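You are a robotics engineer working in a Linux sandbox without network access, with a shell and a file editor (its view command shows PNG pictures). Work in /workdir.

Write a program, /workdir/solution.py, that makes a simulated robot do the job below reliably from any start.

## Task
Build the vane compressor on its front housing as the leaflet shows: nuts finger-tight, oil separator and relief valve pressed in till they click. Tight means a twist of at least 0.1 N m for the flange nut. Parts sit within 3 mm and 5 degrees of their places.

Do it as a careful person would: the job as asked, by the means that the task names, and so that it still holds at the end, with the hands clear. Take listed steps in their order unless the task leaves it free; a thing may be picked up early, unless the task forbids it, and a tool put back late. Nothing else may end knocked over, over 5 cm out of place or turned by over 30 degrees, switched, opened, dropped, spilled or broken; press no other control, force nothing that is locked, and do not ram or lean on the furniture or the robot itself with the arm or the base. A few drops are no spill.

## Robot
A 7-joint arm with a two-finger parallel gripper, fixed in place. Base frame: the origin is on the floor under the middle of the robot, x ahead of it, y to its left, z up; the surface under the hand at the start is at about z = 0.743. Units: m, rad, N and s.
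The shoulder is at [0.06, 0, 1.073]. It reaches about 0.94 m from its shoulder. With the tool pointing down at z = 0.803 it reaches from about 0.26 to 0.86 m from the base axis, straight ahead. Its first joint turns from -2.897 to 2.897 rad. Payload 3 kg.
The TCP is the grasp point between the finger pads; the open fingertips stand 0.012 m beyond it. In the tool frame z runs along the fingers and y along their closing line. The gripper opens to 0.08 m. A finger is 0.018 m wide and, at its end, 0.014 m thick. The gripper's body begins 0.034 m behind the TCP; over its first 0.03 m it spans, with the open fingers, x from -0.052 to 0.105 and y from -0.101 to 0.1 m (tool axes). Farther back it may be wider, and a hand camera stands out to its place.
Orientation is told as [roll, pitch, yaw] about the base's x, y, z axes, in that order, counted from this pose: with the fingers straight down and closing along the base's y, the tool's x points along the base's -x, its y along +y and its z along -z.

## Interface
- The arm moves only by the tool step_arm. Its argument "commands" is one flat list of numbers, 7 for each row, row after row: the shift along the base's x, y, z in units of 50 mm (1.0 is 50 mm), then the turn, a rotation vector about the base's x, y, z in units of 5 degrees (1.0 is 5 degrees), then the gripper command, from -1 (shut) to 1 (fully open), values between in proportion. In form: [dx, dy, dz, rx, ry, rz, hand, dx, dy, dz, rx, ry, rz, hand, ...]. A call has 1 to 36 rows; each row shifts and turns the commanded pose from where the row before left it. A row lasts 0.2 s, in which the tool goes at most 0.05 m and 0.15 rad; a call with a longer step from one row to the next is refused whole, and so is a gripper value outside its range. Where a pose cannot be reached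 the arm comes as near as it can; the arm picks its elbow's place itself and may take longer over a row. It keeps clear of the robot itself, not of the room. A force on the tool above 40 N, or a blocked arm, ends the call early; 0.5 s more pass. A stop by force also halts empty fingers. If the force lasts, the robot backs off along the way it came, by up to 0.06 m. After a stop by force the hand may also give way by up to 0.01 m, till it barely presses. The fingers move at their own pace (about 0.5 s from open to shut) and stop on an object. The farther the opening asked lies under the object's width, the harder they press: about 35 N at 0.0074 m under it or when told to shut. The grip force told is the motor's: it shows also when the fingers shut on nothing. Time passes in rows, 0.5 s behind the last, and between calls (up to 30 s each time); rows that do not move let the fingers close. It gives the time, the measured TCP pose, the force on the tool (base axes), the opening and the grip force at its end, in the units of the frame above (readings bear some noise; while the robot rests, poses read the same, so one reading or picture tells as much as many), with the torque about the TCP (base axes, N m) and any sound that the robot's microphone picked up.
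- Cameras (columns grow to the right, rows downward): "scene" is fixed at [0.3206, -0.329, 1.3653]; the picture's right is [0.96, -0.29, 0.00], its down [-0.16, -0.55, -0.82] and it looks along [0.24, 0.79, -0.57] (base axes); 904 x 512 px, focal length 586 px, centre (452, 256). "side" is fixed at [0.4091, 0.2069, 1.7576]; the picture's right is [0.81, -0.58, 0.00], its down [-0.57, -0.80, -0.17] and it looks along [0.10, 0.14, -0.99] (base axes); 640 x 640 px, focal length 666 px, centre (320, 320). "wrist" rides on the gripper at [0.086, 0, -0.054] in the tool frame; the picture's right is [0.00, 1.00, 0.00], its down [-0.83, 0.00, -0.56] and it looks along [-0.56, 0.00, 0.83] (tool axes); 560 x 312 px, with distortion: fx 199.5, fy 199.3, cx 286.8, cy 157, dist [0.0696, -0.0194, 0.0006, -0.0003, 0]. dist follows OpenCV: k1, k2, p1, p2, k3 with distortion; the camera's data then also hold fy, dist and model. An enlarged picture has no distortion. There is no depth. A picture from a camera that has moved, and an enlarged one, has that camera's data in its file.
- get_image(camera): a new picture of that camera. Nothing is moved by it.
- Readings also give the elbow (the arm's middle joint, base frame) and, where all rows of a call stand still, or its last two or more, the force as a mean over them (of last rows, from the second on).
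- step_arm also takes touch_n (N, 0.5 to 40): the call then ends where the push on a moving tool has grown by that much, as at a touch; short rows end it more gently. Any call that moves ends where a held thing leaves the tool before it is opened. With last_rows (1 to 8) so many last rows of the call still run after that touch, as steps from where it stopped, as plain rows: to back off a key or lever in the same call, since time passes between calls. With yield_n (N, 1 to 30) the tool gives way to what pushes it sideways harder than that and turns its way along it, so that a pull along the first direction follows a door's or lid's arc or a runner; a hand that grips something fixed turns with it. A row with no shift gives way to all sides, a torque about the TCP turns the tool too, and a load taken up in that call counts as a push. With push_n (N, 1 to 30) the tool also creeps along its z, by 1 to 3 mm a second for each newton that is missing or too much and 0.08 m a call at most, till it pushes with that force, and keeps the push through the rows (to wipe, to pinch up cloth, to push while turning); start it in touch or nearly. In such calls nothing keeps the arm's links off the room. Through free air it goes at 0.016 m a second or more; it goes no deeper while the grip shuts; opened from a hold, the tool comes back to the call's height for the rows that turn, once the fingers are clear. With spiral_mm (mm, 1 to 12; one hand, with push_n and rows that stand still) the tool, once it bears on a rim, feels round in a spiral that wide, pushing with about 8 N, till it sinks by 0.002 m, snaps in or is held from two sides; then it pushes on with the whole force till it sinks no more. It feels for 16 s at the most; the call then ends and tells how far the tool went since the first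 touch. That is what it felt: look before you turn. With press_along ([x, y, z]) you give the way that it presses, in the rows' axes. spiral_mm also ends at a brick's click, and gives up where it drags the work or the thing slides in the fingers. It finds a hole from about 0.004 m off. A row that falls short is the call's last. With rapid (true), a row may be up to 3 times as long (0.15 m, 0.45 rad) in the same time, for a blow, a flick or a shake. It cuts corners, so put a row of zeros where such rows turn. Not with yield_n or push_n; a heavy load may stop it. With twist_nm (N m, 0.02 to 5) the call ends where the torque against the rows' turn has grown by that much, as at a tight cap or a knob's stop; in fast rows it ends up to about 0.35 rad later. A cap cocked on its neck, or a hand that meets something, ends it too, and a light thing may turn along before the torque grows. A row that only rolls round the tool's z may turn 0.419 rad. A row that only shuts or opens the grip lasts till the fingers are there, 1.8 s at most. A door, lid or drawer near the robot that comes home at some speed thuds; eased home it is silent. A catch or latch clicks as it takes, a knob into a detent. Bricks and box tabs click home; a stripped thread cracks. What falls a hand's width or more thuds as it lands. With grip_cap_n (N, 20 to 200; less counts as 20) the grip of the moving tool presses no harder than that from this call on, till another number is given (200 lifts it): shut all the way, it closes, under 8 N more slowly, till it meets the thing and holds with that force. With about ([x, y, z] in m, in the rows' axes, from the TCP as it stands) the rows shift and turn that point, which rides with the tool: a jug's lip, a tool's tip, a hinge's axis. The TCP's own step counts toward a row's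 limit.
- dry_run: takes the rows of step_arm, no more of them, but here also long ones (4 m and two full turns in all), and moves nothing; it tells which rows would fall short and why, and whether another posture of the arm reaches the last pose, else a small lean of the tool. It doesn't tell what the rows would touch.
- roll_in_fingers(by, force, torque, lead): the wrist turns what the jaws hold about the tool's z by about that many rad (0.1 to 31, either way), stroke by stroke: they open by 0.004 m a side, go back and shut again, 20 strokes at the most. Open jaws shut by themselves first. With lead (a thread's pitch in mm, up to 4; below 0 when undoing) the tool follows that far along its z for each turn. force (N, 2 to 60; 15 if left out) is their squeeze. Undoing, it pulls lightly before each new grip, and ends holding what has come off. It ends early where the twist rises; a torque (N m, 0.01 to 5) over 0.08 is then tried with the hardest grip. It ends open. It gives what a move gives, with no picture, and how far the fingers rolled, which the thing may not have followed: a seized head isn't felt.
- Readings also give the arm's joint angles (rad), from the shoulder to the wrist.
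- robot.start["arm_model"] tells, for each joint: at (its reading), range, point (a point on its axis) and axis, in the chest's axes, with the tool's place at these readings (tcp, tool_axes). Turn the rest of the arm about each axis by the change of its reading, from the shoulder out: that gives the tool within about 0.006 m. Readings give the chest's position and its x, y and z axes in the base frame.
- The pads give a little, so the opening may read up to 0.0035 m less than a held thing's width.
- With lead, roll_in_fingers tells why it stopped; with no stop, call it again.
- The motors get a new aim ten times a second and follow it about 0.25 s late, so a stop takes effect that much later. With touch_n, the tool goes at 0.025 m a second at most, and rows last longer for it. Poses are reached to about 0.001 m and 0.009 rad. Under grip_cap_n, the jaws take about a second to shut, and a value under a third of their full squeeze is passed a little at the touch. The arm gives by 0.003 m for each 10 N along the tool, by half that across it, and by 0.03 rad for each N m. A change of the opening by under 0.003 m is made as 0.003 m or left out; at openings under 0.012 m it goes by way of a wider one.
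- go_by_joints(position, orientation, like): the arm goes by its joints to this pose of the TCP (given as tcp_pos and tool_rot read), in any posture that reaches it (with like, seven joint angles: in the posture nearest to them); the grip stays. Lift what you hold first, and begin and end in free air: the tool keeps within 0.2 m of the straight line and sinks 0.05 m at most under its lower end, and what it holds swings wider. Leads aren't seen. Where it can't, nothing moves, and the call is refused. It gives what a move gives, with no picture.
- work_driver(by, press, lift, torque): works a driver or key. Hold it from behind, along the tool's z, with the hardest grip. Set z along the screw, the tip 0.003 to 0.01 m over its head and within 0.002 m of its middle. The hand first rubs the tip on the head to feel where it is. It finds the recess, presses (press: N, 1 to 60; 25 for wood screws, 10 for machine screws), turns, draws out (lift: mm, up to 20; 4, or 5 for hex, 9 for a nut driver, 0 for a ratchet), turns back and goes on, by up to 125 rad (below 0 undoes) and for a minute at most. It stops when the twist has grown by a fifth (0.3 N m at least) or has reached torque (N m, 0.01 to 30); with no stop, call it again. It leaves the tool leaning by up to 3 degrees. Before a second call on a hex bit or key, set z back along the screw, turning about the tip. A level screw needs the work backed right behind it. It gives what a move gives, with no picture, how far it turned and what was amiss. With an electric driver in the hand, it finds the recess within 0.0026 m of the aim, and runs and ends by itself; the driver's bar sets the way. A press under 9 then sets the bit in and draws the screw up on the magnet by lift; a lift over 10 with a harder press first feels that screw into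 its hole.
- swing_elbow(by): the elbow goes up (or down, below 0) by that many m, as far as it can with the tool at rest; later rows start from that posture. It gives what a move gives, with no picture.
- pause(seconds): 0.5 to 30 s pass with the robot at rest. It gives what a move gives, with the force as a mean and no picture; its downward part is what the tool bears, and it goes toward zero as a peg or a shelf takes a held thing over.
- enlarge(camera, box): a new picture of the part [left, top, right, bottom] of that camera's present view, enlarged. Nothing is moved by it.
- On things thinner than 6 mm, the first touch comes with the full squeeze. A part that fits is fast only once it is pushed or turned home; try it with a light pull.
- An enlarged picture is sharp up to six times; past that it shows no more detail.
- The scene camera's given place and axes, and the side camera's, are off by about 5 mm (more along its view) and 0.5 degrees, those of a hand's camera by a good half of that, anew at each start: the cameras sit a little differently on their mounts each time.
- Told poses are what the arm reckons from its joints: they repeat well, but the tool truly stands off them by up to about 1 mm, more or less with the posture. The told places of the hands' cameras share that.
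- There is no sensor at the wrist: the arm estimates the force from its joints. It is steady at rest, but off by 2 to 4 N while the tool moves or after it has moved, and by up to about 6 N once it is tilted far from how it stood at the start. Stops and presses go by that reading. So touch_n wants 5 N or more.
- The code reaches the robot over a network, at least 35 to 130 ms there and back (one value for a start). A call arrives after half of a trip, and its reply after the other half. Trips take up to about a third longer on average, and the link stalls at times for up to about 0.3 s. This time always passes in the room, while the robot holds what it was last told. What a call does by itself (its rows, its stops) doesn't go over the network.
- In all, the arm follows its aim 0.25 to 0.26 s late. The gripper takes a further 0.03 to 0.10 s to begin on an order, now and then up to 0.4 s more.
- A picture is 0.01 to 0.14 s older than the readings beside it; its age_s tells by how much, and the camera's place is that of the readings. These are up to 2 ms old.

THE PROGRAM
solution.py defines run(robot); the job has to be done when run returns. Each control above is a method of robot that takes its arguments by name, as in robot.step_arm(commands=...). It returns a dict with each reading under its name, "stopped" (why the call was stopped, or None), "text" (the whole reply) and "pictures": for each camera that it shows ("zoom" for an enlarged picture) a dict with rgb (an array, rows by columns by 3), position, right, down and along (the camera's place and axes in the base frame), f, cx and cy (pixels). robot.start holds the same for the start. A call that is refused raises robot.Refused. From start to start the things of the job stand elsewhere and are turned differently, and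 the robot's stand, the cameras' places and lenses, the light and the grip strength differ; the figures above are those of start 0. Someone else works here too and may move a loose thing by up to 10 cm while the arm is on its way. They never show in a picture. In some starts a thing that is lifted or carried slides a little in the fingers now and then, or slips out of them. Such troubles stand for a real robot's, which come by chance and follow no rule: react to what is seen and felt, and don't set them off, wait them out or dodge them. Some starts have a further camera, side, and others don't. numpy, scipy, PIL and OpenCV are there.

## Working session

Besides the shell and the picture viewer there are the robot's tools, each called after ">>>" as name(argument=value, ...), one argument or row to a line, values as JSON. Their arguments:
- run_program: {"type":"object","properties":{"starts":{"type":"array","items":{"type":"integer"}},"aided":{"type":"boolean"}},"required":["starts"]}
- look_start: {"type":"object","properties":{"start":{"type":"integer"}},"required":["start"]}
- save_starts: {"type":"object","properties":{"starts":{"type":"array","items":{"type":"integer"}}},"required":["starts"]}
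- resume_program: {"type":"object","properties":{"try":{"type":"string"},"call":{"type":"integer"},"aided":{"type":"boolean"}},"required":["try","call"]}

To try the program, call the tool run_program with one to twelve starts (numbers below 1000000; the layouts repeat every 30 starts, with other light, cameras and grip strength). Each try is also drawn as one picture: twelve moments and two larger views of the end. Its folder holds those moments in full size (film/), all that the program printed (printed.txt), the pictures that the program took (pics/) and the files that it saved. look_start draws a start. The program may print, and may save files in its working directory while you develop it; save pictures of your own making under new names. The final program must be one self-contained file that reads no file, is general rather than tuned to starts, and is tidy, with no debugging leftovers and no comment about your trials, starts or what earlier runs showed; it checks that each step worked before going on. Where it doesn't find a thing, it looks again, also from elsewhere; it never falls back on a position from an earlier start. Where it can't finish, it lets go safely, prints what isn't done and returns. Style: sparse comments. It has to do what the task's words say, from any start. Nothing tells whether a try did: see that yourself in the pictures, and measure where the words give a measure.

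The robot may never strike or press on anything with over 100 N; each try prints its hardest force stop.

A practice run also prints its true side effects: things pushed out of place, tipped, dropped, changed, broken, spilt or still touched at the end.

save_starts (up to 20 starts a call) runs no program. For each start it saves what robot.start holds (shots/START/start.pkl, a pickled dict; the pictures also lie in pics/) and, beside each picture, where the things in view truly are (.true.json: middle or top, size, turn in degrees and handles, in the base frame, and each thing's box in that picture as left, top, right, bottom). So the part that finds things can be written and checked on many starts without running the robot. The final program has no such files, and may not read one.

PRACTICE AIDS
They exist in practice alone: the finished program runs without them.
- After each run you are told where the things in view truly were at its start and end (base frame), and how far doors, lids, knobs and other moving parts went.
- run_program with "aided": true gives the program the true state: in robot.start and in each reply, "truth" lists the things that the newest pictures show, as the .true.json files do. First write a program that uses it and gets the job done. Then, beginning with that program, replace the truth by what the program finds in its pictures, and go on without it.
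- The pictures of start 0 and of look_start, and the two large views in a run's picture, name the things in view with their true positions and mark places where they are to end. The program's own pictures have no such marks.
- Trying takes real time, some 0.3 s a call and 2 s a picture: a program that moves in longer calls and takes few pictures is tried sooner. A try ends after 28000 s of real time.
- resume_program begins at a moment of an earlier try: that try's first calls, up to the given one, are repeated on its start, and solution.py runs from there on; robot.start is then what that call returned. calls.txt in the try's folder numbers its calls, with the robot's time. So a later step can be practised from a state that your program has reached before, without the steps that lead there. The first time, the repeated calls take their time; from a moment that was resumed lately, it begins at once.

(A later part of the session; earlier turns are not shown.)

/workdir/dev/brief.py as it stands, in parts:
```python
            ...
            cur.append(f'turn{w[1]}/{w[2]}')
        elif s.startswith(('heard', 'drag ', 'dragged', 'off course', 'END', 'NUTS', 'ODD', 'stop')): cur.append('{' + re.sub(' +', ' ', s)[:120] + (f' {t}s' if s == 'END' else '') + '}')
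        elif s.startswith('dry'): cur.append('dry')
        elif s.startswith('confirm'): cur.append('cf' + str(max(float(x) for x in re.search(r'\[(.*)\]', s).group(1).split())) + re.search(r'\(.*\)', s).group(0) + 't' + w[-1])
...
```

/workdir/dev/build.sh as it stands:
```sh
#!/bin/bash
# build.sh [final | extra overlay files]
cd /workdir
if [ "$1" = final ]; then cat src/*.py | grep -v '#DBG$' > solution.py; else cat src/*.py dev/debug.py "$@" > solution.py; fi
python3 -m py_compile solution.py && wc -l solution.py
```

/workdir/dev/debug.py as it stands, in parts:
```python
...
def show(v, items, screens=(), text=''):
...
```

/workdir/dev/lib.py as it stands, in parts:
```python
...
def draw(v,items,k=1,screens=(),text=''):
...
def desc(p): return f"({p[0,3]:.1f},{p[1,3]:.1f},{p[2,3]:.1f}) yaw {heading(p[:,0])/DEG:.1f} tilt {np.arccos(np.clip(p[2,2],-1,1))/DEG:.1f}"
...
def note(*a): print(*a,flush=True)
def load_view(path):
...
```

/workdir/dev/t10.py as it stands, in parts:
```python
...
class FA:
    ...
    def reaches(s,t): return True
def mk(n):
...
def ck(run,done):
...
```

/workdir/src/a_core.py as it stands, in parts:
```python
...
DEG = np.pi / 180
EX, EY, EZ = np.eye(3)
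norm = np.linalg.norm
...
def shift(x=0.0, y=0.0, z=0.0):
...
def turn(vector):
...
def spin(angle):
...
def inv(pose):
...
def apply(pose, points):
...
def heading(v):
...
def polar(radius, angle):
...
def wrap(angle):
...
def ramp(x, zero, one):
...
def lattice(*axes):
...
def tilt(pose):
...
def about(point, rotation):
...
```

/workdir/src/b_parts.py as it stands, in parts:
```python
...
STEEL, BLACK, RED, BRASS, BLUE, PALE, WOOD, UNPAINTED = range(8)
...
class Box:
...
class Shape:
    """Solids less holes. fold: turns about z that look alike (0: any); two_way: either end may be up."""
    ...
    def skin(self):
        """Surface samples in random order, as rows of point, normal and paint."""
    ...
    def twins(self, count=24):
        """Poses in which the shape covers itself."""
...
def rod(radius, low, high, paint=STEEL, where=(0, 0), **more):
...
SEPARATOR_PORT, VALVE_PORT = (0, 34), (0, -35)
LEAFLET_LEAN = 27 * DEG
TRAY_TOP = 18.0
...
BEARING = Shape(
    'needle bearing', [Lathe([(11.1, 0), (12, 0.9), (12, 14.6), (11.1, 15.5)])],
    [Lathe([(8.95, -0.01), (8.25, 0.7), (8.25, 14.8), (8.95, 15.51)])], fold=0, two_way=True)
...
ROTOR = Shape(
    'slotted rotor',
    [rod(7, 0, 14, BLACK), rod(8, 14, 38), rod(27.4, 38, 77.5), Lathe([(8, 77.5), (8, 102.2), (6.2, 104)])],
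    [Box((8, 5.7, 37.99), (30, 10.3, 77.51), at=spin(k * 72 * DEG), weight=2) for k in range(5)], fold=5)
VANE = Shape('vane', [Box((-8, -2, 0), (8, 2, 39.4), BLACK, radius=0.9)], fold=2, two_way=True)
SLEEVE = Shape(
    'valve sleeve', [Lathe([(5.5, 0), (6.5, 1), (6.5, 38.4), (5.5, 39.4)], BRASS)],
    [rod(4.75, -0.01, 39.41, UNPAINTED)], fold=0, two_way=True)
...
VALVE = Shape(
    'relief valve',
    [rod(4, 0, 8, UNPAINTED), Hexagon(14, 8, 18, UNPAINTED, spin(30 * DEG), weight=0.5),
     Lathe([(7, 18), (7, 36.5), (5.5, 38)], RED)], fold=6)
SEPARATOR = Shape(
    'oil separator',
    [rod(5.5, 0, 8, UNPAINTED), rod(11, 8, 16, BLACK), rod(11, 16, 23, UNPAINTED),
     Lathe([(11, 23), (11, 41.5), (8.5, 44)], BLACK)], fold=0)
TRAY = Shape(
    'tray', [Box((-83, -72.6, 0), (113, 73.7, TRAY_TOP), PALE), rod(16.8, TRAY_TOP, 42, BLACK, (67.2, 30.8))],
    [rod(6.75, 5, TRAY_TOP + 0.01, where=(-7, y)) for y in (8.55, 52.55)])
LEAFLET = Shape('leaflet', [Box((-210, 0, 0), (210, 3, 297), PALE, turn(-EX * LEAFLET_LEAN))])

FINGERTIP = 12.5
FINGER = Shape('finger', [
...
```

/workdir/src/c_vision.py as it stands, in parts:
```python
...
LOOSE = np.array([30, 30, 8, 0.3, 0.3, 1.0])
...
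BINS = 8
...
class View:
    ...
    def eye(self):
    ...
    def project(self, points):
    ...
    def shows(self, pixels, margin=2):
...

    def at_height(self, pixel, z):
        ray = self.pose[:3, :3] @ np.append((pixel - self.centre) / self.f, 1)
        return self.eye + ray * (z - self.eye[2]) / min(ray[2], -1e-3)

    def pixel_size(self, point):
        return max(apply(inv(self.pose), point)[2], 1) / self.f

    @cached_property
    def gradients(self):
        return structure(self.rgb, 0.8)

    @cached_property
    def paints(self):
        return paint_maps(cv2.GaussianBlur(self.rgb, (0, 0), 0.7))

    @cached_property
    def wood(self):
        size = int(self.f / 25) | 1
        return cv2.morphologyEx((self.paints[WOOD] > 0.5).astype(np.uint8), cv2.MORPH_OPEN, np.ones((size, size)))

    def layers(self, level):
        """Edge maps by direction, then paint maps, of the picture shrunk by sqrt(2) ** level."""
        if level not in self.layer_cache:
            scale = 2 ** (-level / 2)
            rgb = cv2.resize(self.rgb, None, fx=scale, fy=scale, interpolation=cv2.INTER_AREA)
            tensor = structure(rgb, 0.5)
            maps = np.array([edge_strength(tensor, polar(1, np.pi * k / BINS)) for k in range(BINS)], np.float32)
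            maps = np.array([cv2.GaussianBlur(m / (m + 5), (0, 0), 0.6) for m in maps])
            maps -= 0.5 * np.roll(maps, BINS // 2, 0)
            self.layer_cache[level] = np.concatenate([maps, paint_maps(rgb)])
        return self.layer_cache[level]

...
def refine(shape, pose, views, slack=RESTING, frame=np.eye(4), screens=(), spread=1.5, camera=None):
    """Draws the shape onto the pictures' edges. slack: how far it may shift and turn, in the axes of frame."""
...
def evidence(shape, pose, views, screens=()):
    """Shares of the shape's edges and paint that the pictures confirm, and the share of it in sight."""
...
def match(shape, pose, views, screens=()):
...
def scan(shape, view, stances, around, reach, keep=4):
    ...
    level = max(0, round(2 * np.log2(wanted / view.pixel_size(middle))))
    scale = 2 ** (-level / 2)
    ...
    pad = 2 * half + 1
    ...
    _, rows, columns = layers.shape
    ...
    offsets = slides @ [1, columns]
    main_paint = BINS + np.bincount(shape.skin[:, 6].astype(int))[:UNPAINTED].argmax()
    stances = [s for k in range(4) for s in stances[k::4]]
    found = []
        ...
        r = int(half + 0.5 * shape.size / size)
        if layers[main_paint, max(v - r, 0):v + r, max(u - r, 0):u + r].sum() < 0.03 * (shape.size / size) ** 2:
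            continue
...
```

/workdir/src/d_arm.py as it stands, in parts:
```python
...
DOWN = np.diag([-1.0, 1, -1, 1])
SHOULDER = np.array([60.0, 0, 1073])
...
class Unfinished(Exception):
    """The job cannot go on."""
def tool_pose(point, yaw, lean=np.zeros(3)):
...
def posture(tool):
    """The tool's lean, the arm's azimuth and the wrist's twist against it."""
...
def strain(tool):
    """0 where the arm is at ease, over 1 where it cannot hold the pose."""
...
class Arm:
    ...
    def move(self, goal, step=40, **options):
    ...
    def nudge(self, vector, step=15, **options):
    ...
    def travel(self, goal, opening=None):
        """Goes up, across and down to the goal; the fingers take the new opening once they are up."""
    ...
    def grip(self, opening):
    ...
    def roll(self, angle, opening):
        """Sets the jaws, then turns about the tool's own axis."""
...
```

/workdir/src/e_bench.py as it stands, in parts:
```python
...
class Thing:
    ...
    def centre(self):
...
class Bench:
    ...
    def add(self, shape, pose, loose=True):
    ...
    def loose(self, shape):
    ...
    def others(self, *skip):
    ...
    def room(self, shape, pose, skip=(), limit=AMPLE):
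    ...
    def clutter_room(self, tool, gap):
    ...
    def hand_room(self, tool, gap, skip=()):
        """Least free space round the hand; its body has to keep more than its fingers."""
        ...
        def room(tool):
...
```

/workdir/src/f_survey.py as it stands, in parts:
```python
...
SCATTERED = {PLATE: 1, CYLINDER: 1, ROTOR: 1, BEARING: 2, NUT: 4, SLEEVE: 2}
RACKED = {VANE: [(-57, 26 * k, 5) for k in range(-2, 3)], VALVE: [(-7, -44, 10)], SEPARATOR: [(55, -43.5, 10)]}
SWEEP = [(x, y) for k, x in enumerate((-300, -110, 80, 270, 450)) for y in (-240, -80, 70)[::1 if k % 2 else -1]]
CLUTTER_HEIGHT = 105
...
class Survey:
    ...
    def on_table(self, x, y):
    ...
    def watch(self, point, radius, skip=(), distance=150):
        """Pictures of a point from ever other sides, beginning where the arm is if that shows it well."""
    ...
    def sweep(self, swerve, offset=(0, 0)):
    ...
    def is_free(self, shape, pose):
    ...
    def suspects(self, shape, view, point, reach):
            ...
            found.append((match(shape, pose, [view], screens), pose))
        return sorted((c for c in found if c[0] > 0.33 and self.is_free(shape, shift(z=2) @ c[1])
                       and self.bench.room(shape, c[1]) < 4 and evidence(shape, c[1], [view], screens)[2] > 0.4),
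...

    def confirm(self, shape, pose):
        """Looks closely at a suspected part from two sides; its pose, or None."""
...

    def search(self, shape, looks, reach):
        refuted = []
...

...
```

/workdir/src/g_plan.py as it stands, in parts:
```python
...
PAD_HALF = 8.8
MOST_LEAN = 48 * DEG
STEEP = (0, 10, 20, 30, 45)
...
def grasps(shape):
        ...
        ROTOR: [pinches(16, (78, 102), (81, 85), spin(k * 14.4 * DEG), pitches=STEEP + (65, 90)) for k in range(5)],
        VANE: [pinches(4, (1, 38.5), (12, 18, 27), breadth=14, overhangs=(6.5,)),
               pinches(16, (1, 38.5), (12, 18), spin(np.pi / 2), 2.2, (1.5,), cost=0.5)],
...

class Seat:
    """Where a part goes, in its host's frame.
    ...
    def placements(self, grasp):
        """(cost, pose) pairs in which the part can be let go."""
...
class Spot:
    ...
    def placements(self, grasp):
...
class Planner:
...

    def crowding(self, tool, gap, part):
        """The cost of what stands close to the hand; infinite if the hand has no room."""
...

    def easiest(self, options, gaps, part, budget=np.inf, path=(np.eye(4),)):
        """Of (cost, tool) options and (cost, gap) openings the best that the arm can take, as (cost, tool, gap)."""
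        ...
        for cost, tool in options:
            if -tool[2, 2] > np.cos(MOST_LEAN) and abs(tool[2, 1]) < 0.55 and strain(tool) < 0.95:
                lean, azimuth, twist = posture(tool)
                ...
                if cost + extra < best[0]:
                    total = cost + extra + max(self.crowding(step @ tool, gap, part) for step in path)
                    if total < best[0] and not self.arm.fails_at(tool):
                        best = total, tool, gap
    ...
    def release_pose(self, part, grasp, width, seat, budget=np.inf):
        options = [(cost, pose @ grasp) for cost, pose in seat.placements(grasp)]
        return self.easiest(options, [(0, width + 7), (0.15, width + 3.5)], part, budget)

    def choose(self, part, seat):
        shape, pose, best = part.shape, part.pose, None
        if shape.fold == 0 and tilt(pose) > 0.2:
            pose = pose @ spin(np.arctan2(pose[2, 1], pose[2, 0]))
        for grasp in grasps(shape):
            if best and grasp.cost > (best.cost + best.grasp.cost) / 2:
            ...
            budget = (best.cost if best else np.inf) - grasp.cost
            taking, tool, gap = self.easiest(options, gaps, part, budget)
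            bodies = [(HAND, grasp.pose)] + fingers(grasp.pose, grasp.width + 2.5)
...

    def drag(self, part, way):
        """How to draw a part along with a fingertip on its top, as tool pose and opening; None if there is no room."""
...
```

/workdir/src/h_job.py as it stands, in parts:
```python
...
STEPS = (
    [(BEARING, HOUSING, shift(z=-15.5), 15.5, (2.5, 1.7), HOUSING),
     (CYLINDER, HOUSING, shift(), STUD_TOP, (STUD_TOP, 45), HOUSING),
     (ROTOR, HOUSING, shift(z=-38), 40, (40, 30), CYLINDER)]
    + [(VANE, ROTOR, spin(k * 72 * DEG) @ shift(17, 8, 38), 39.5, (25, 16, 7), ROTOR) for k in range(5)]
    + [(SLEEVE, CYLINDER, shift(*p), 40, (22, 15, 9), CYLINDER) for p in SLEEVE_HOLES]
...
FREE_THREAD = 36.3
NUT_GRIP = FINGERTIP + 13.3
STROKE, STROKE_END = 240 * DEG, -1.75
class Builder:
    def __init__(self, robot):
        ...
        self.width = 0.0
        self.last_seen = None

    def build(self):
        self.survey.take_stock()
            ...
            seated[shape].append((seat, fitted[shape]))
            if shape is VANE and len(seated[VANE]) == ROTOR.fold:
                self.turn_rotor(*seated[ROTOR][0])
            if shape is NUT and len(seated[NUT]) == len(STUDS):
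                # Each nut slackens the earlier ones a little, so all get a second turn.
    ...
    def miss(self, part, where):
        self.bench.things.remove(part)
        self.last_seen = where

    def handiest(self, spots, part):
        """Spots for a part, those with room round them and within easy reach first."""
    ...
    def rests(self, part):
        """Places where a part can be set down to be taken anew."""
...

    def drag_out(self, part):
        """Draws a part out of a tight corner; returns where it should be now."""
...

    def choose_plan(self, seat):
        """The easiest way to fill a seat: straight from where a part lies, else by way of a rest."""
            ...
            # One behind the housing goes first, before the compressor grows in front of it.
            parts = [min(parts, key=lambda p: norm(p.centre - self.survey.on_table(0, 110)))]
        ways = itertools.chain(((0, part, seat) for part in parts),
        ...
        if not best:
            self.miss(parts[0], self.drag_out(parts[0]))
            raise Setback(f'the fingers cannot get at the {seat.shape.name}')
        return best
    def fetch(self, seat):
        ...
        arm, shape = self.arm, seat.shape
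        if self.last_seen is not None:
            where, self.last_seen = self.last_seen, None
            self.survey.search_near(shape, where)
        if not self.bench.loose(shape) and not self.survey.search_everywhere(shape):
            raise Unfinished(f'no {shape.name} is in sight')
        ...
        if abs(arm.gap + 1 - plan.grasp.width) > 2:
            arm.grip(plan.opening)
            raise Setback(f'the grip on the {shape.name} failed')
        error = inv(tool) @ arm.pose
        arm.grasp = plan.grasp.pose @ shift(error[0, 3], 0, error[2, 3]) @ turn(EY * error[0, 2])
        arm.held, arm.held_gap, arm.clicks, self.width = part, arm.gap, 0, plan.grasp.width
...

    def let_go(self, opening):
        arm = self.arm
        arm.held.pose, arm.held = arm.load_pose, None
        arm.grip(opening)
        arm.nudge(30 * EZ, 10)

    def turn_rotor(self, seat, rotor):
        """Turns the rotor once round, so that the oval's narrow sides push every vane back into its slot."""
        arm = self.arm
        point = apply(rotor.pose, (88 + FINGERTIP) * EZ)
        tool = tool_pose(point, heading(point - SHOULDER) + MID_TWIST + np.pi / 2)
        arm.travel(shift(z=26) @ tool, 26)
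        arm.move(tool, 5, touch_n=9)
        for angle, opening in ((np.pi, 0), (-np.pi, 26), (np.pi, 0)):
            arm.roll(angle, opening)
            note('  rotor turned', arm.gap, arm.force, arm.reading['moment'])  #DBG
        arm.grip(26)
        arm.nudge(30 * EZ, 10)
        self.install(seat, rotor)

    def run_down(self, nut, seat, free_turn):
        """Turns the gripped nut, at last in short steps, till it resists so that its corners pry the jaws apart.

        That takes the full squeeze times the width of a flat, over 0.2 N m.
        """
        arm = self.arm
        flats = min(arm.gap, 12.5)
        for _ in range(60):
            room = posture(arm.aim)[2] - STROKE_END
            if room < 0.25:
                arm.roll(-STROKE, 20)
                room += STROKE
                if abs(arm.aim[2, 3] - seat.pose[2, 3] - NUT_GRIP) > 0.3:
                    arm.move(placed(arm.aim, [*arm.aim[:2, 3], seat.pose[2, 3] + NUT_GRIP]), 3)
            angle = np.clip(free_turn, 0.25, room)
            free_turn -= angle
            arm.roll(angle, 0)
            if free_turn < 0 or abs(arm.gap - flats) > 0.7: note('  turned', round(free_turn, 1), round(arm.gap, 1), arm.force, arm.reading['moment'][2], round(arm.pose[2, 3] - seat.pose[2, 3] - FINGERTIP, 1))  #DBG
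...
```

```bash
cd /workdir && cat > dev/ed.py <<'E'
def sub(f,a,b):
    import glob
    f=glob.glob(f'/workdir/src/{f}_*.py')[0] if len(f)==1 else f
    s=open(f).read(); assert s.count(a)==1,(f,a,s.count(a)); open(f,'w').write(s.replace(a,b))
def between(f,a,z,b):
    import glob
    f=glob.glob(f'/workdir/src/{f}_*.py')[0]
    s=open(f).read(); assert s.count(a)==1,(f,a,s.count(a)); i=s.index(a); j=s.index(z,i) if z else len(s); open(f,'w').write(s[:i]+b+s[j:])
E
cd dev && python3 - <<'E'
from ed import *
sub('b',"""    @cached_property
    def feelers""","""    @cached_property
    def paint(self):
        return np.bincount(self.skin[:, 6].astype(int))[:UNPAINTED].argmax()

    @cached_property
    def feelers""")
sub('c',"""    main_paint = BINS + np.bincount(shape.skin[:, 6].astype(int))[:UNPAINTED].argmax()
""","")
sub('c',"layers[main_paint, ","layers[BINS + shape.paint, ")
sub('c',"""    def layers(self""","""    def stray_paint(self, paint, screens):
        \"\"\"Where the picture shows this paint on none of the known things.\"\"\"
        known = np.zeros(self.rgb.shape[:2], np.uint8)
        patches = [(shape.skin[shape.skin[:, 6] == paint, :3], pose) for shape, pose in screens]
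        for points, pose in patches + [(shape.feelers, pose) for shape, pose in self.screens]:
            if len(points):
                cv2.fillConvexPoly(known, cv2.convexHull(self.project(apply(pose, points)).astype(np.int32)), 1)
        return cv2.GaussianBlur(self.paints[paint] * (1 - 0.75 * cv2.dilate(known, np.ones((5, 5)))), (0, 0), 1.5)

    def layers(self""")
open('/workdir/src/c_vision.py','a').write('''

def detect_askew(shape, views, spots, screens):
    """Scored poses, at any slant near one of the spots, in which the shape covers stray paint of its colour."""
    maps = [view.stray_paint(shape.paint, screens) for view in views]
    samples = shape.skin[shape.skin[:, 6] == shape.paint][:50, :3]
    middle, random = samples.mean(0), np.random.default_rng(0)

    def cover(points):
        total, count = np.zeros((2, *points.shape[:-1]))
        for view, stray in zip(views, maps):
            pixels = view.project(points)
            shown = view.shows(pixels)
            u, v = np.round(pixels[shown]).astype(int).T
            total[shown] += stray[v, u]
            count += shown
        return total / (count + 0.5)

    votes, found = cover(spots), []
    while votes.max() > 0.5 and len(found) < 18:
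        spot = spots[votes.argmax()]
        votes[norm(spots - spot, axis=1) < 0.7 * shape.size] = 0
        turns, places = Rotation.random(60, random_state=0).as_matrix(), np.tile(spot, (60, 1))
        scores = np.zeros(60)
        for step in np.geomspace(6, 0.5, 150):
            new_turns = Rotation.from_rotvec(random.normal(0, step / 20, (60, 3))).as_matrix() @ turns
            new_places = places + random.normal(0, step / 2, (60, 3))
            new = cover((samples - middle) @ new_turns.transpose(0, 2, 1) + new_places[:, None]).mean(1)
            better = new > scores
            turns[better], places[better], scores[better] = new_turns[better], new_places[better], new[better]
        for k in np.argsort(-scores)[:3]:
            pose = shift(*places[k]) @ turn(Rotation.from_matrix(turns[k]).as_rotvec()) @ shift(*-middle)
            pose = refine(shape, pose, views, LOOSE, screens=screens)
            found.append((match(shape, pose, views, screens), pose))
    return found
''')
E
cat > t20.py <<'E'
from lib import *
L=[load_view(glob.glob(f'/workdir/runs/022_start4/v{n:03d}*.pkl')[0]) for n in (16,17,19)]
views=[l[0] for l in L]; screens=load_view(glob.glob(f'/workdir/runs/022_start4/v018*.pkl')[0])[2]
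H=screens[0][1]
p=apply(H,[209,-73,-62])
spots=p+lattice(*[np.arange(-120,121,3)]*2,np.arange(2,135,3))
t=time.time()
f=sorted(detect_askew(VANE,views,spots,screens),key=lambda c:-c[0])
print(time.time()-t)
for s,q in f: print(round(s,2),desc(inv(H)@q),apply(q,VANE.middle))
cv2.imwrite('/tmp/m.png',np.hstack([draw(v,[(VANE,f[0][1])],2,screens)[100:520,300:820] for v in views]))
for sh in (VALVE,SEPARATOR,SLEEVE):
    sc=[s for s in screens if s[0] is not sh]
    f=sorted(detect_askew(sh,views,spots,sc),key=lambda c:-c[0])
    print(sh.name,[desc(inv(H)@q) for s,q in screens if s is sh])
    for s,q in f[:4]: print('  ',round(s,2),desc(inv(H)@q))
E
python3 t20.py
```

```text
1.8855981826782227
0.8 (207.9,-88.3,-11.3) yaw 89.4 tilt 154.7 [590.07 -53.8  778.69]
0.8 (207.9,-88.2,-11.3) yaw -91.0 tilt 154.7 [590.11 -53.83 778.75]
0.8 (208.4,-71.1,-47.5) yaw 89.1 tilt 25.3 [590.32 -53.45 778.16]
0.79 (207.8,-88.1,-11.3) yaw -91.3 tilt 154.8 [590.15 -53.79 778.71]
0.79 (207.8,-88.1,-11.3) yaw -91.3 tilt 154.8 [590.16 -53.78 778.69]
0.2 (123.3,-10.2,-61.5) yaw -7.7 tilt 33.4 [629.76  37.34 762.71]
0.19 (178.3,-31.4,-23.0) yaw 178.9 tilt 157.7 [635.65  -8.37 766.59]
0.15 (126.3,-17.8,-66.6) yaw -24.5 tilt 18.0 [627.39  35.5  759.95]
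0.14 (174.5,-31.9,-21.5) yaw 167.0 tilt 157.6 [635.72  -9.19 768.09]
0.13 (174.7,-32.0,-21.3) yaw 167.3 tilt 157.2 [635.7   -9.02 768.39]
0.12 (137.9,-26.5,-26.5) yaw -170.3 tilt 151.4 [628.3   36.2  764.05]
0.1 (330.5,-110.6,17.2) yaw -139.2 tilt 44.8 [ 601.85 -171.72  838.99]
0.09 (328.0,-81.7,38.6) yaw -48.1 tilt 83.2 [ 599.97 -162.24  848.8 ]
0.09 (219.1,-79.0,-60.8) yaw -3.1 tilt 23.9 [591.15 -56.44 765.05]
0.07 (111.2,-44.0,80.3) yaw 162.1 tilt 153.2 [603.78  40.85 870.55]
0.06 (111.3,-43.9,80.4) yaw 161.2 tilt 153.3 [603.77  40.78 870.65]
0.05 (291.5,-108.6,58.9) yaw 64.3 tilt 137.6 [ 584.37 -154.67  852.13]
0.03 (121.6,-40.9,37.7) yaw 10.8 tilt 9.9 [604.88  36.86 864.97]
relief valve ['(228.5,-23.5,-52.0) yaw 88.3 tilt 0.0']
   0.68 (229.0,-22.8,-51.8) yaw 28.1 tilt 1.8
   0.65 (229.2,-22.4,-51.8) yaw 50.0 tilt 2.5
   0.64 (229.3,-22.4,-51.8) yaw 53.7 tilt 2.6
   0.37 (334.2,-45.3,14.7) yaw 105.1 tilt 61.2
oil separator ['(229.8,38.4,-52.0) yaw 88.3 tilt 0.0']
   0.41 (139.8,-30.3,-46.0) yaw -139.4 tilt 137.5
   0.38 (139.7,-30.4,-46.0) yaw -152.9 tilt 138.1
   0.24 (186.2,-15.1,-44.3) yaw -35.7 tilt 161.9
   0.14 (258.1,1.7,57.2) yaw 126.7 tilt 38.9
valve sleeve ['(120.1,-152.4,-62.0) yaw 41.9 tilt 0.0', '(285.5,-2.3,-62.0) yaw -151.4 tilt 0.0']
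   0.33 (121.3,-152.3,-28.6) yaw 46.1 tilt 169.3
   0.31 (288.4,2.1,-66.0) yaw -124.7 tilt 15.8
   0.3 (282.5,-9.2,-29.0) yaw -7.9 tilt 159.9
   0.3 (289.3,-0.2,-66.4) yaw -159.6 tilt 13.9
```

View /tmp/m.png

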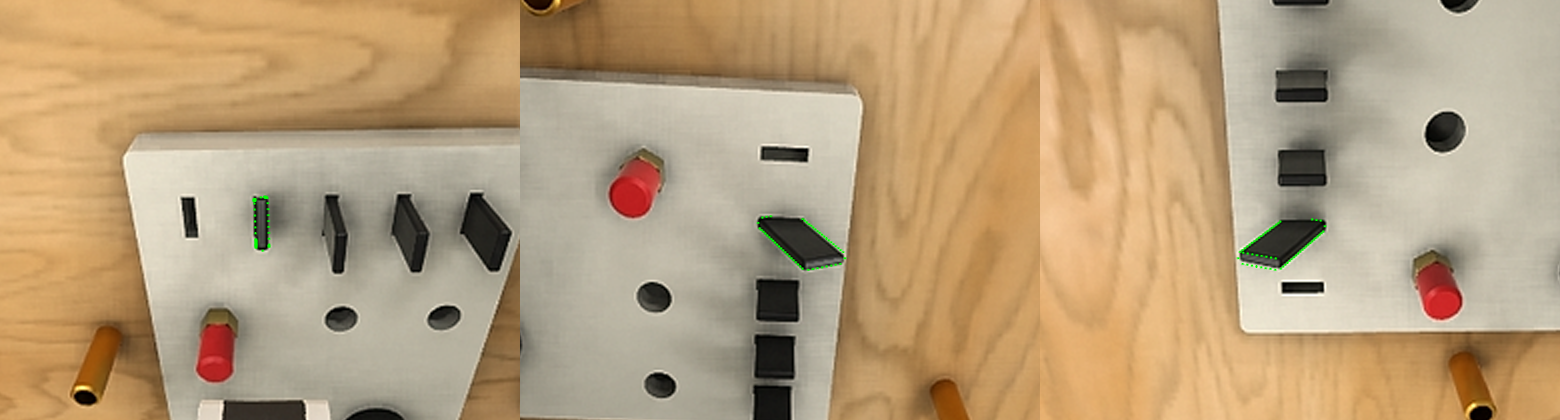

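```bash
cd /workdir/dev && python3 - <<'E'
from ed import *
sub('c',"len(found) < 18","len(found) < 30")
sub('c',"np.argsort(-scores)[:3]","np.argsort(-scores)[:5]")
sub('c',"pose = refine(shape, pose, views, LOOSE, screens=screens)\n","pose = refine(shape, pose, views, LOOSE, screens=screens, spread=2.5)\n")
sub('b',"""    [rod(6.75, 5, TRAY_TOP + 0.01, where=(-7, y)) for y in (8.55, 52.55)])
""","""    [rod(6.75, 5, TRAY_TOP + 0.01, where=(-7, y)) for y in (8.55, 52.55)]
    + [Box((-9.7, -3.5, -1), (9.7, 3.5, 14), at=shift(*p), weight=0) for p in RACKED[VANE]]
    + [rod(7, 9, TRAY_TOP + 1, where=p[:2], weight=0) for p in RACKED[VALVE] + RACKED[SEPARATOR]])
""")
R="RACKED = {VANE: [(-57, 26 * k, 5) for k in range(-2, 3)], VALVE: [(-7, -44, 10)], SEPARATOR: [(55, -43.5, 10)]}\n"
sub('f',R,"")
sub('b',"TRAY = Shape(",R+"TRAY = Shape(")
between('f',"        return sorted((c for c in found if c[0] > 0.33","    def confirm",'''        return self.plausible(shape, found, [view])

    def plausible(self, shape, found, views):
        """Those of the scored poses in which the shape rests on something and is in sight, best first."""
        return sorted((c for c in found if c[0] > 0.33 and self.is_free(shape, shift(z=2) @ c[1])
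                       and self.bench.room(shape, c[1]) < 4
                       and evidence(shape, c[1], views, self.bench.others())[2] > 0.4), key=lambda c: -c[0])

''')
between('f',"    def search(self",None,'''    def search(self, shape, rounds):
        """Enters the first suspect that a close look confirms."""
        refuted = []
        for suspects in rounds:
            note('  suspects', [(round(float(s), 2), desc(inv(self.housing.pose) @ p)) for s, p in suspects[:4]])  #DBG
            for score, pose in suspects[:2]:
                middle = apply(pose, shape.middle)
                if all(norm(middle - spot) > 15 or score > earlier + 0.08 for earlier, spot in refuted):
                    pose = self.confirm(shape, pose)
                    if pose is not None:
                        return self.bench.add(shape, pose)
                    refuted.append((score, middle))
        return None

    def search_near(self, shape, point):
        point, views = np.array([*point[:2], self.bench.table]), []

        def rounds():
            for view in itertools.islice(self.watch(point, 120, self.bench.things, 270), 3):
                show(view, [], self.bench.others(), 'search')  #DBG
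                views.append(view)
                yield self.suspects(shape, view, point, 150)

        part = self.search(shape, rounds())
        if part or shape.paint == STEEL:
            return part
        spots = point + lattice(*[np.arange(-120, 121, 3)] * 2, np.arange(2, 135, 3))
        return self.search(shape, [self.plausible(shape, detect_askew(shape, views, spots, self.bench.others()), views)])

    def search_everywhere(self, shape):
        looks = itertools.chain(self.sweep(0), self.sweep(1.6, (-95, -70)), self.sweep(-1.2, (-95, 60)))
        return self.search(shape, (self.suspects(shape, view, point, 160) for point, view in looks))
''')
sub('g',"breadth=14, overhangs=(6.5,))","breadth=14, overhangs=(6.5, 5))")
sub('g',"[(0, width + 7), (0.15, width + 3.5)], part, budget)","gaps, part, budget)")
sub('g',"""in seat.placements(grasp)]
""","""in seat.placements(grasp)]
        gaps = [(0, max(width + 7, LEAST_OPENING)), (0.15, max(width + 4, LEAST_OPENING))]
""")
sub('g',"MOST_LEAN = 48","LEAST_OPENING = 12.5\nMOST_LEAN = 48")
between('g',"    def drag(self",None,'''    def can_take(self, part, way):
        """Whether the part can slide this way, and the hand has room to take it there."""
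        shape, steps = part.shape, np.linspace(0, 1, int(norm(way) / 10) + 2)
        rooms = [self.bench.room(shape, shift(*way * share + 3 * EZ) @ part.pose, [part]) for share in steps]
        if min(rooms) < min(rooms[0], 2) - 0.2:
            return False
        poses = [shift(*way) @ rolled_level(shape, part.pose) @ twin for twin in shape.twins()]
        return any(self.easiest([(0, pose @ grasp.pose) for pose in poses], [(0, grasp.width + 14)], part)[1] is not None
                   for grasp in grasps(shape))

    def drag(self, part, way):
        """How to draw a part along with a fingertip on its top, as tool pose and opening; None if there is no room."""
        path = [shift(*way * share) for share in np.linspace(0, 1, int(norm(way) / 12) + 2)]
        top = np.append(part.centre[:2], apply(part.pose, part.shape.feelers)[:, 2].max())
        facing = spin(heading(top - SHOULDER))
        leans = apply(facing, lattice((0, 0.2, -0.2), (0, -0.15, -0.25, -0.35, -0.45, -0.55), [0]))
        plans = []
        for gap in (0, 80):
            options = []
            for yaw, lean, side in itertools.product(np.arange(36) * 10 * DEG, leans, (1, -1)):
                tool = tool_pose(np.zeros(3), yaw, lean)
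                tips = apply(tool, lattice([-PAD_HALF, PAD_HALF], side * (gap / 2 + np.array([0, 14])), [FINGERTIP]))
                contact = np.average(tips, axis=0, weights=np.exp((tips[:, 2].min() - tips[:, 2]) / 3))
                if side * tool[2, 1] < 0.03:
                    options.append((0, shift(*top - [*contact[:2], tips[:, 2].min()]) @ tool))
            plans.append(self.easiest(options, [(0, gap)], part, path=path))
        return next(((tool, gap) for _, tool, gap in sorted(plans, key=lambda p: p[0])
                     if tool is not None and self.arm.reaches(tool)), None)
''')
sub('g',"""        shape, pose, best = part.shape, part.pose, None
        if shape.fold == 0 and tilt(pose) > 0.2:
            pose = pose @ spin(np.arctan2(pose[2, 1], pose[2, 0]))
""","""        shape, pose, best = part.shape, rolled_level(part.shape, part.pose), None
""")
sub('g',"class Seat:",'''def rolled_level(shape, pose):
    """The pose of a round part that lies on its side, rolled so that its y is level."""
    return pose @ spin(np.arctan2(pose[2, 1], pose[2, 0])) if shape.fold == 0 and tilt(pose) > 0.2 else pose


class Seat:''')
sub('g',"""                    total = cost + extra + max(self.crowding(step @ tool, gap, part) for step in path)
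""","""                    total = cost + extra + self.crowding(tool, gap, part, path)
""")
between('g',"    def crowding(self","    def easiest",'''    def crowding(self, tool, gap, part, path=(np.eye(4),)):
        """The cost of what stands close to the hand along a path; infinite if the hand has no room."""
        costs = []
        for step in path:
            rooms = []
            for rise, least in ((0, 0.2), (3, 1.2), (9, 1.2), (25, 1.2)):
                rooms.append(self.bench.hand_room(shift(z=rise) @ step @ tool, gap, [part]))
                if rooms[-1] < least or strain(step @ tool) > 1:
                    return np.inf
            clutter = self.bench.clutter_room(step @ tool, gap)
            costs.append(0.6 * ramp(rooms[1], 3.5, 1.2) + 0.4 * ramp(rooms[2], 9, 2)
                         + 1.5 * ramp(clutter, 25, 5) + 4 * (clutter < 3))
        return max(costs)

''')
sub('h',"(VANE, ROTOR, spin(k * 72 * DEG) @ shift(17, 8, 38), 39.5, (25, 16, 7), ROTOR) for k in range(5)]",
        "(VANE, ROTOR, spin(k * SLOT_PITCH) @ shift(17.3, 8, 38), 39.5, (24, 15, 7), ROTOR) for k in range(2, 7)]")
sub('b',"at=spin(k * 72 * DEG), weight=2)","at=spin(k * SLOT_PITCH), weight=2)")
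sub('b',"LEAFLET_LEAN = 27","SLOT_PITCH = 72 * DEG\nLEAFLET_LEAN = 27")
sub('h',"""            if shape is VANE and len(seated[VANE]) == ROTOR.fold:
                self.turn_rotor(*seated[ROTOR][0])
""","""            if shape is VANE:
                self.index_rotor(fitted[ROTOR], [vane for _, vane in seated[VANE]])
""")
between('h',"    def let_go(self","    def run_down",'''    def let_go(self, opening):
        arm = self.arm
        if arm.held:
            arm.held.pose, arm.held = arm.load_pose, None
        for _ in range(3):
            with suppress(Blocked):
                arm.grip(opening)
                arm.nudge(30 * EZ, 10)
                return

    def index_rotor(self, rotor, vanes):
        """Turns the rotor on by one slot.

        The oval's narrow side pushes the newest vane right in, and the next slot comes clear of the studs.
        """
        arm, axis = self.arm, rotor.pose[:3, 3]
        goal = heading(self.survey.housing.pose[:3, 0]) - len(vanes) * SLOT_PITCH
        for _ in range(4):
            angle = wrap(heading(rotor.pose[:3, 0]) - goal)
            if abs(angle) < 3 * DEG:
                return
            _, azimuth, twist = posture(arm.aim)
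            tool = tool_pose(axis + SHAFT_GRIP * EZ, azimuth + np.clip(twist, 0, 2.5))
            with suppress(Setback):
                arm.travel(shift(z=24) @ tool, 28)
                arm.move(tool, 5, touch_n=9)
                arm.grip(0)
                if abs(arm.gap - 15.5) < 1.5:
                    with suppress(Blocked):
                        arm.roll(angle, 0)
                    note('  indexed', round(angle / DEG), arm.gap, arm.force, arm.reading['moment'], arm.reading['stopped'])  #DBG
                    for thing in (rotor, *vanes):
                        thing.pose = about(axis, between(tool, arm.pose) * EZ) @ thing.pose
            self.let_go(28)
        raise Unfinished('the rotor does not turn')

''')
sub('h',"NUT_GRIP = ","SHAFT_GRIP = FINGERTIP + 88\nNUT_GRIP = ")
sub('h',"self.last_seen = None\n\n    def build","self.last_seen = {}\n\n    def build")
sub('h',"self.last_seen = where","self.last_seen[part.shape] = where")
sub('h',"""        if self.last_seen is not None:
            where, self.last_seen = self.last_seen, None
            self.survey.search_near(shape, where)
""","""        if shape in self.last_seen and self.survey.search_near(shape, self.last_seen[shape]):
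            del self.last_seen[shape]
""")
sub('h',"""            arm.grip(plan.opening)
            raise""","""            arm.grip(plan.opening)
            if part.setbacks > 1 and arm.gap < 2:
                self.miss(part, part.centre)
            raise""".replace("""            arm.grip(plan.opening)
            if part.setbacks > 1 and arm.gap < 2:
                self.miss(part, part.centre)
""","""            if part.setbacks > 1 and arm.gap < 2:
                self.miss(part, part.centre)
            arm.grip(plan.opening)
"""))
between('h',"    def drag_out(self","    def choose_plan",'''    def ways_out(self, part):
        """Shifts that bring a part to where it can be taken, the shortest first."""
        for length in (25, 45, 70, 100, 135):
            goals = self.handiest(part.centre + [polar(length, k * 15 * DEG) for k in range(24)], part)
            yield from (way for way in goals - part.centre if self.planner.can_take(part, way))

    def drag_out(self, part):
        """Draws a part out of a tight corner with a fingertip."""
        arm = self.arm
        for way in itertools.islice(self.ways_out(part), 6):
            for stroke in (way, way / 2, way / 4):
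                plan = self.planner.drag(part, stroke) if norm(stroke) > 10 else None
                if plan:
                    tool, gap = plan
                    note('drag', stroke @ self.survey.housing.pose[:3, :3], gap, desc(inv(self.survey.housing.pose) @ tool @ DOWN), round(strain(tool), 2))  #DBG
                    arm.travel(shift(z=8) @ tool, gap)
                    self.miss(part, part.centre + stroke)
                    arm.move(shift(z=-6) @ tool, 2, touch_n=6)
                    arm.move(shift(z=arm.pose[2, 3] - tool[2, 3] - 2.5) @ tool)
                    note('  on top', (arm.pose - tool)[:3, 3], arm.force)  #DBG
                    arm.nudge(stroke, 4, touch_n=18)
                    note('  dragged', (arm.pose - tool)[:3, 3], arm.force, arm.reading['stopped'])  #DBG
                    arm.nudge(30 * EZ, 8)
                    return

''')
sub('h',"""            self.miss(parts[0], self.drag_out(parts[0]))
""","""            parts[0].setbacks += 4
            self.drag_out(parts[0])
""")
sub('h',"key=lambda p: norm(p.centre - self.survey.on_table(0, 110)))]","key=lambda p: (p.setbacks // 4, norm(p.centre - self.survey.on_table(0, 110))))]")
E
cat > t14.py <<'E'
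from t10 import *
for n in ('022_start5',5,9,12):
    B=mk(n) if isinstance(n,int) else ck(n,0)[0]; b=B.bench; H=B.survey.housing.pose
    part=max(b.loose(BEARING),key=lambda t:apply(inv(H),t.centre)[1])
    print(n,desc(inv(H)@part.pose),'leaflet',desc(inv(H)@b.things[1].pose),'shoulder',apply(inv(H),SHOULDER))
    seat=Seat(BEARING,B.survey.housing,*STEPS[0][2:5])
    for it in range(4):
        t=time.time(); plan=None
        for way in itertools.islice(B.ways_out(part),6):
            print('  way',way@H[:3,:3],round(time.time()-t),flush=True)
            for stroke in (way,way/2,way/4):
                plan=B.planner.drag(part,stroke)
                if plan: break
            if plan: break
        print('  ',plan and (stroke@H[:3,:3],desc(inv(H)@plan[0]@DOWN),plan[1],round(strain(plan[0]),2),[round(b.hand_room(shift(*stroke*s)@plan[0],plan[1],[part]),1) for s in (0,.25,.5,.75,1)]),round(time.time()-t),flush=True)
        if not plan: break
        part.pose=shift(*stroke)@part.pose
        p=B.planner.plan(part,list(B.rests(part))[-1])
        print('   plan',p and round(p.cost,2),round(time.time()-t))
        if p: break
E
ls /tmp/bench*.pkl | wc -l; timeout 570 python3 t14.py | sed 's/np.float64//g'
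```

```text
10
022_start5 (-38.7,129.2,-62.0) yaw 38.9 tilt 0.0 leaflet (0.0,172.5,-62.0) yaw -0.1 tilt 0.0 shoulder [  95.64 -714.85  275.81]
  way [ 97.55 -21.99   0.  ] 13
   (array([24.39, -5.5 ,  0.  ]), '(5.0,141.7,-18.3) yaw -69.4 tilt 28.2', 80, (0.84), [(1.5), (1.4), (1.2), (1.1), (1.0)]) 15
   plan None 16
  way [ 97.55 -21.99   0.  ] 15
   (array([ 48.78, -11.  ,   0.  ]), '(32.0,131.7,-31.7) yaw -82.7 tilt 20.1', 80, (0.9), [(5.8), (6.7), (6.1), (5.5), (4.7)]) 17
   plan None 18
  way [ 22.13 -11.62   0.  ] 2
   (array([ 22.13, -11.62,   0.  ]), '(81.4,112.8,-33.3) yaw 87.1 tilt 14.3', 80, (0.74), [(8.2), (8.5), 10.0, 10.0, 10.0]) 3
   plan 1.75 4
5 (-39.5,130.0,-62.0) yaw -47.5 tilt 0.0 leaflet (-0.1,179.4,-62.0) yaw 0.5 tilt 0.0 shoulder [ 102.95 -713.73  276.14]
  way [132.01 -28.27   0.03] 15
  way [134.83   6.86   0.03] 17
   (array([134.83,   6.86,   0.03]), '(7.4,129.0,-25.1) yaw -90.6 tilt 23.1', 80, (0.85), [(3.4), (3.2), (9.4), 10.0, (9.8)]) 18
   plan 3.55 19
9 (-48.3,97.7,-62.0) yaw -13.2 tilt 0.0 leaflet (87.2,155.9,-62.0) yaw 5.3 tilt 0.0 shoulder [  73.8  -734.82  274.43]
  way [-43.52 -11.44   0.  ] 6
   (array([-43.52, -11.44,   0.  ]), '(-93.7,86.9,-23.1) yaw -76.6 tilt 18.3', 80, (0.95), [(2.6), (7.6), (9.2), (9.2), (9.4)]) 7
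   plan 2.64 8
12 (-20.0,101.5,-62.0) yaw 119.9 tilt 0.0 leaflet (-9.1,172.9,-62.0) yaw -0.2 tilt 0.0 shoulder [   8.28 -736.43  278.67]
  way [-68.98 -11.92   0.01] 11
  way [-98.54 -17.03   0.01] 14
  way [-99.59   9.05   0.02] 16
   None 19
```

```bash
cd /workdir/dev && python3 - <<'E'
from ed import *
sub('g',"lattice((0, 0.2, -0.2), (0, -0.15, -0.25, -0.35, -0.45, -0.55), [0]))","lattice((0, 0.15, -0.15), -np.r_[0, 0.1, 0.16:0.55:0.03], [0]))")
sub('g',"strain(tool) < 0.95:","strain(tool) < 0.98:")
sub('h',"arm.travel(shift(z=8) @ tool, gap)","arm.travel(shift(z=25) @ tool, gap)")
sub('h',"arm.move(shift(z=-6) @ tool, 2, touch_n=6)","arm.move(shift(z=-6) @ tool, 2.5, touch_n=7)")
E
timeout 570 python3 t14.py | sed 's/np.float64//g'
```

```text
022_start5 (-38.7,129.2,-62.0) yaw 38.9 tilt 0.0 leaflet (0.0,172.5,-62.0) yaw -0.1 tilt 0.0 shoulder [  95.64 -714.85  275.81]
  way [ 97.55 -21.99   0.  ] 14
   (array([24.39, -5.5 ,  0.  ]), '(5.5,142.6,-20.8) yaw -70.1 tilt 26.1', 80, (0.92), [(3.9), (2.8), (3.6), (3.5), (3.0)]) 20
   plan None 21
  way [ 68.29 -15.4    0.  ] 15
   (array([ 68.29, -15.4 ,   0.  ]), '(32.0,130.7,-24.1) yaw -81.3 tilt 19.7', 80, (0.96), [(7.4), (4.1), (5.9), (3.6), (2.9)]) 18
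   plan 2.32 18
5 (-39.5,130.0,-62.0) yaw -47.5 tilt 0.0 leaflet (-0.1,179.4,-62.0) yaw 0.5 tilt 0.0 shoulder [ 102.95 -713.73  276.14]
  way [ 97.78 -20.94   0.02] 15
   (array([ 48.89, -10.47,   0.01]), '(6.8,137.1,-24.4) yaw -80.5 tilt 22.9', 80, (0.97), [(8.6), (6.0), (3.3), (2.3), (3.1)]) 18
   plan None 19
  way [ 68.45 -14.66   0.02] 15
   (array([ 68.45, -14.66,   0.02]), '(56.4,119.2,-26.3) yaw -91.1 tilt 18.2', 80, (0.75), [(2.7), (6.5), (8.8), (7.0), (5.7)]) 21
   plan 2.26 22
9 (-48.3,97.7,-62.0) yaw -13.2 tilt 0.0 leaflet (87.2,155.9,-62.0) yaw 5.3 tilt 0.0 shoulder [  73.8  -734.82  274.43]
  way [-43.52 -11.44   0.  ] 7
   (array([-43.52, -11.44,   0.  ]), '(-94.0,87.0,-25.8) yaw -76.4 tilt 19.7', 80, (0.74), [(2.3), (6.0), (6.0), (6.1), (6.2)]) 9
   plan 2.64 10
12 (-20.0,101.5,-62.0) yaw 119.9 tilt 0.0 leaflet (-9.1,172.9,-62.0) yaw -0.2 tilt 0.0 shoulder [   8.28 -736.43  278.67]
  way [-68.98 -11.92   0.01] 12
   (array([-34.49,  -5.96,   0.  ]), '(-67.0,103.7,-31.2) yaw -90.3 tilt 17.8', 80, (0.91), [(2.4), (5.7), (4.8), (3.8), (2.8)]) 15
   plan None 17
  way [-44.82   4.07   0.01] 7
   (array([-44.82,   4.07,   0.01]), '(-100.9,88.5,-25.5) yaw -81.4 tilt 21.3', 80, (0.49), [(2.9), (4.9), (5.5), (2.1), (0.8)]) 9
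   plan 2.84 10
```

```bash
cd /workdir && sed -i "s/('heard', 'drag ', /('heard', 'drag ', 'on top', /; s/        elif s.startswith('dry')/        elif s.startswith('indexed'): cur.append('idx' + w[1] + ('' if w[-1] == 'None' else '!STOP'))\n        elif s.startswith('dry')/" dev/brief.py && dev/build.sh
```

```text
2023 solution.py
```

>>> run_program(
  starts=[4,5,12],
  aided=true,
)

```text
start 4: the program ran to its end; ended at 1121 s after 699 calls; force stops 0; side effects: none; picture: runs/023_start4/film.png
truly, at the start (base frame, m): needle bearing middle [0.585, 0.5, 0.754], turned -74.0 degrees; needle bearing middle [0.684, 0.277, 0.754], turned -137.0 degrees; oval cylinder middle [0.407, 0.301, 0.766], turned -6.0 degrees; slotted rotor middle [0.374, 0.108, 0.798], turned -117.0 degrees; vane middle [0.58, 0.023, 0.771], turned 13.0 degrees; vane middle [0.585, -0.002, 0.771], turned 13.0 degrees; vane middle [0.591, -0.027, 0.771], turned 13.0 degrees; vane middle [0.597, -0.053, 0.771], turned 13.0 degrees; vane middle [0.603, -0.078, 0.771], turned 13.0 degrees; valve sleeve middle [0.685, -0.109, 0.766], turned 33.0 degrees; valve sleeve middle [0.498, 0.014, 0.766], turned 147.0 degrees; end plate middle [0.656, 0.382, 0.759], turned -84.0 degrees; flange nut middle [0.432, 0.145, 0.755], turned -56.0 degrees; flange nut middle [0.575, 0.301, 0.755], turned -88.0 degrees; flange nut middle [0.473, 0.137, 0.755], turned -78.0 degrees; flange nut middle [0.535, 0.11, 0.755], turned -67.0 degrees
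truly, at the end (base frame, m): needle bearing middle [0.617, 0.168, 0.866], turned -66.0 degrees; needle bearing middle [0.617, 0.168, 0.8], turned 45.0 degrees; oval cylinder middle [0.616, 0.168, 0.828], turned -76.0 degrees; slotted rotor middle [0.616, 0.168, 0.822], turned -74.0 degrees; vane middle [0.633, 0.176, 0.828], turned -2.0 degrees; vane middle [0.629, 0.155, 0.828], turned -74.0 degrees; vane middle [0.607, 0.153, 0.828], turned -146.0 degrees; vane middle [0.599, 0.172, 0.828], turned 142.0 degrees; vane middle [0.615, 0.187, 0.828], turned 71.0 degrees; valve sleeve middle [0.578, 0.158, 0.828], turned 61.0 degrees; valve sleeve middle [0.655, 0.178, 0.828], turned 131.0 degrees; end plate middle [0.616, 0.168, 0.861], turned -76.0 degrees; flange nut middle [0.643, 0.199, 0.871], turned -28.0 degrees; flange nut middle [0.654, 0.154, 0.871], turned -28.0 degrees; flange nut middle [0.583, 0.192, 0.871], turned -87.0 degrees; flange nut middle [0.598, 0.131, 0.871], turned -87.0 degrees

start 5: the program ran to its end; ended at 1304 s after 753 calls; force stops 0; side effects: none; picture: runs/023_start5/film.png
truly, at the start (base frame, m): needle bearing middle [0.497, 0.199, 0.742], turned 159.0 degrees; needle bearing middle [0.853, 0.316, 0.742], turned 166.0 degrees; oval cylinder middle [0.752, 0.393, 0.754], turned 15.0 degrees; slotted rotor middle [0.719, 0.098, 0.786], turned -34.0 degrees; vane middle [0.629, 0.044, 0.759], turned 12.0 degrees; vane middle [0.634, 0.019, 0.759], turned 12.0 degrees; vane middle [0.639, -0.007, 0.759], turned 12.0 degrees; vane middle [0.644, -0.032, 0.759], turned 12.0 degrees; vane middle [0.649, -0.058, 0.759], turned 12.0 degrees; valve sleeve middle [0.882, 0.23, 0.754], turned 95.0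 degrees; valve sleeve middle [0.883, 0.073, 0.754], turned 72.0 degrees; end plate middle [0.567, 0.562, 0.747], turned 72.0 degrees; flange nut middle [0.605, 0.313, 0.743], turned -126.0 degrees; flange nut middle [0.591, 0.183, 0.743], turned 79.0 degrees; flange nut middle [0.64, 0.225, 0.743], turned -75.0 degrees; flange nut middle [0.615, 0.114, 0.743], turned -83.0 degrees
truly, at the end (base frame, m): needle bearing middle [0.736, 0.25, 0.855], turned 169.0 degrees; needle bearing middle [0.736, 0.25, 0.788], turned -27.0 degrees; oval cylinder middle [0.736, 0.249, 0.816], turned -77.0 degrees; slotted rotor middle [0.736, 0.25, 0.81], turned -5.0 degrees; vane middle [0.754, 0.256, 0.816], turned -5.0 degrees; vane middle [0.747, 0.236, 0.816], turned -77.0 degrees; vane middle [0.726, 0.234, 0.816], turned -149.0 degrees; vane middle [0.735, 0.268, 0.816], turned 67.0 degrees; vane middle [0.718, 0.255, 0.816], turned 140.0 degrees; valve sleeve middle [0.698, 0.24, 0.816], turned 4.0 degrees; valve sleeve middle [0.775, 0.258, 0.816], turned -176.0 degrees; end plate middle [0.736, 0.249, 0.849], turned -77.0 degrees; flange nut middle [0.764, 0.28, 0.859], turned -150.0 degrees; flange nut middle [0.774, 0.234, 0.859], turned -37.0 degrees; flange nut middle [0.717, 0.213, 0.859], turned -88.0 degrees; flange nut middle [0.703, 0.274, 0.859], turned -88.0 degrees

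start 12: the program ran to its end; ended at 1366 s after 792 calls; force stops 1, the hardest at 40 N; side effects: none; picture: runs/023_start12/film.png
truly, at the start (base frame, m): needle bearing middle [0.457, 0.376, 0.74], turned -12.0 degrees; needle bearing middle [0.575, 0.662, 0.74], turned 179.0 degrees; oval cylinder middle [0.266, 0.688, 0.753], turned 34.0 degrees; slotted rotor middle [0.529, 0.284, 0.785], turned -10.0 degrees; vane middle [0.631, 0.412, 0.757], turned 66.0 degrees; vane middle [0.655, 0.401, 0.757], turned 66.0 degrees; vane middle [0.678, 0.391, 0.757], turned 66.0 degrees; vane middle [0.702, 0.38, 0.757], turned 66.0 degrees; vane middle [0.726, 0.37, 0.757], turned 66.0 degrees; valve sleeve middle [0.42, 0.458, 0.752], turned -64.0 degrees; valve sleeve middle [0.399, 0.583, 0.752], turned 90.0 degrees; end plate middle [0.426, 0.767, 0.746], turned -45.0 degrees; flange nut middle [0.36, 0.566, 0.742], turned 54.0 degrees; flange nut middle [0.377, 0.676, 0.742], turned -20.0 degrees; flange nut middle [0.502, 0.465, 0.742], turned 16.0 degrees; flange nut middle [0.418, 0.417, 0.742], turned 49.0 degrees
truly, at the end (base frame, m): needle bearing middle [0.525, 0.571, 0.787], turned 61.0 degrees; needle bearing middle [0.526, 0.571, 0.853], turned 132.0 degrees; oval cylinder middle [0.525, 0.571, 0.815], turned -40.0 degrees; slotted rotor middle [0.526, 0.571, 0.809], turned 34.0 degrees; vane middle [0.543, 0.568, 0.814], turned -37.0 degrees; vane middle [0.528, 0.553, 0.814], turned -109.0 degrees; vane middle [0.509, 0.564, 0.814], turned 178.0 degrees; vane middle [0.513, 0.585, 0.814], turned 106.0 degrees; vane middle [0.534, 0.587, 0.814], turned 34.0 degrees; valve sleeve middle [0.499, 0.541, 0.814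], turned 16.0 degrees; valve sleeve middle [0.55, 0.602, 0.814], turned 59.0 degrees; end plate middle [0.525, 0.571, 0.848], turned -40.0 degrees; flange nut middle [0.532, 0.531, 0.858], turned 65.0 degrees; flange nut middle [0.565, 0.582, 0.858], turned 6.0 degrees; flange nut middle [0.484, 0.571, 0.858], turned 7.0 degrees; flange nut middle [0.529, 0.612, 0.858], turned 65.0 degrees
```

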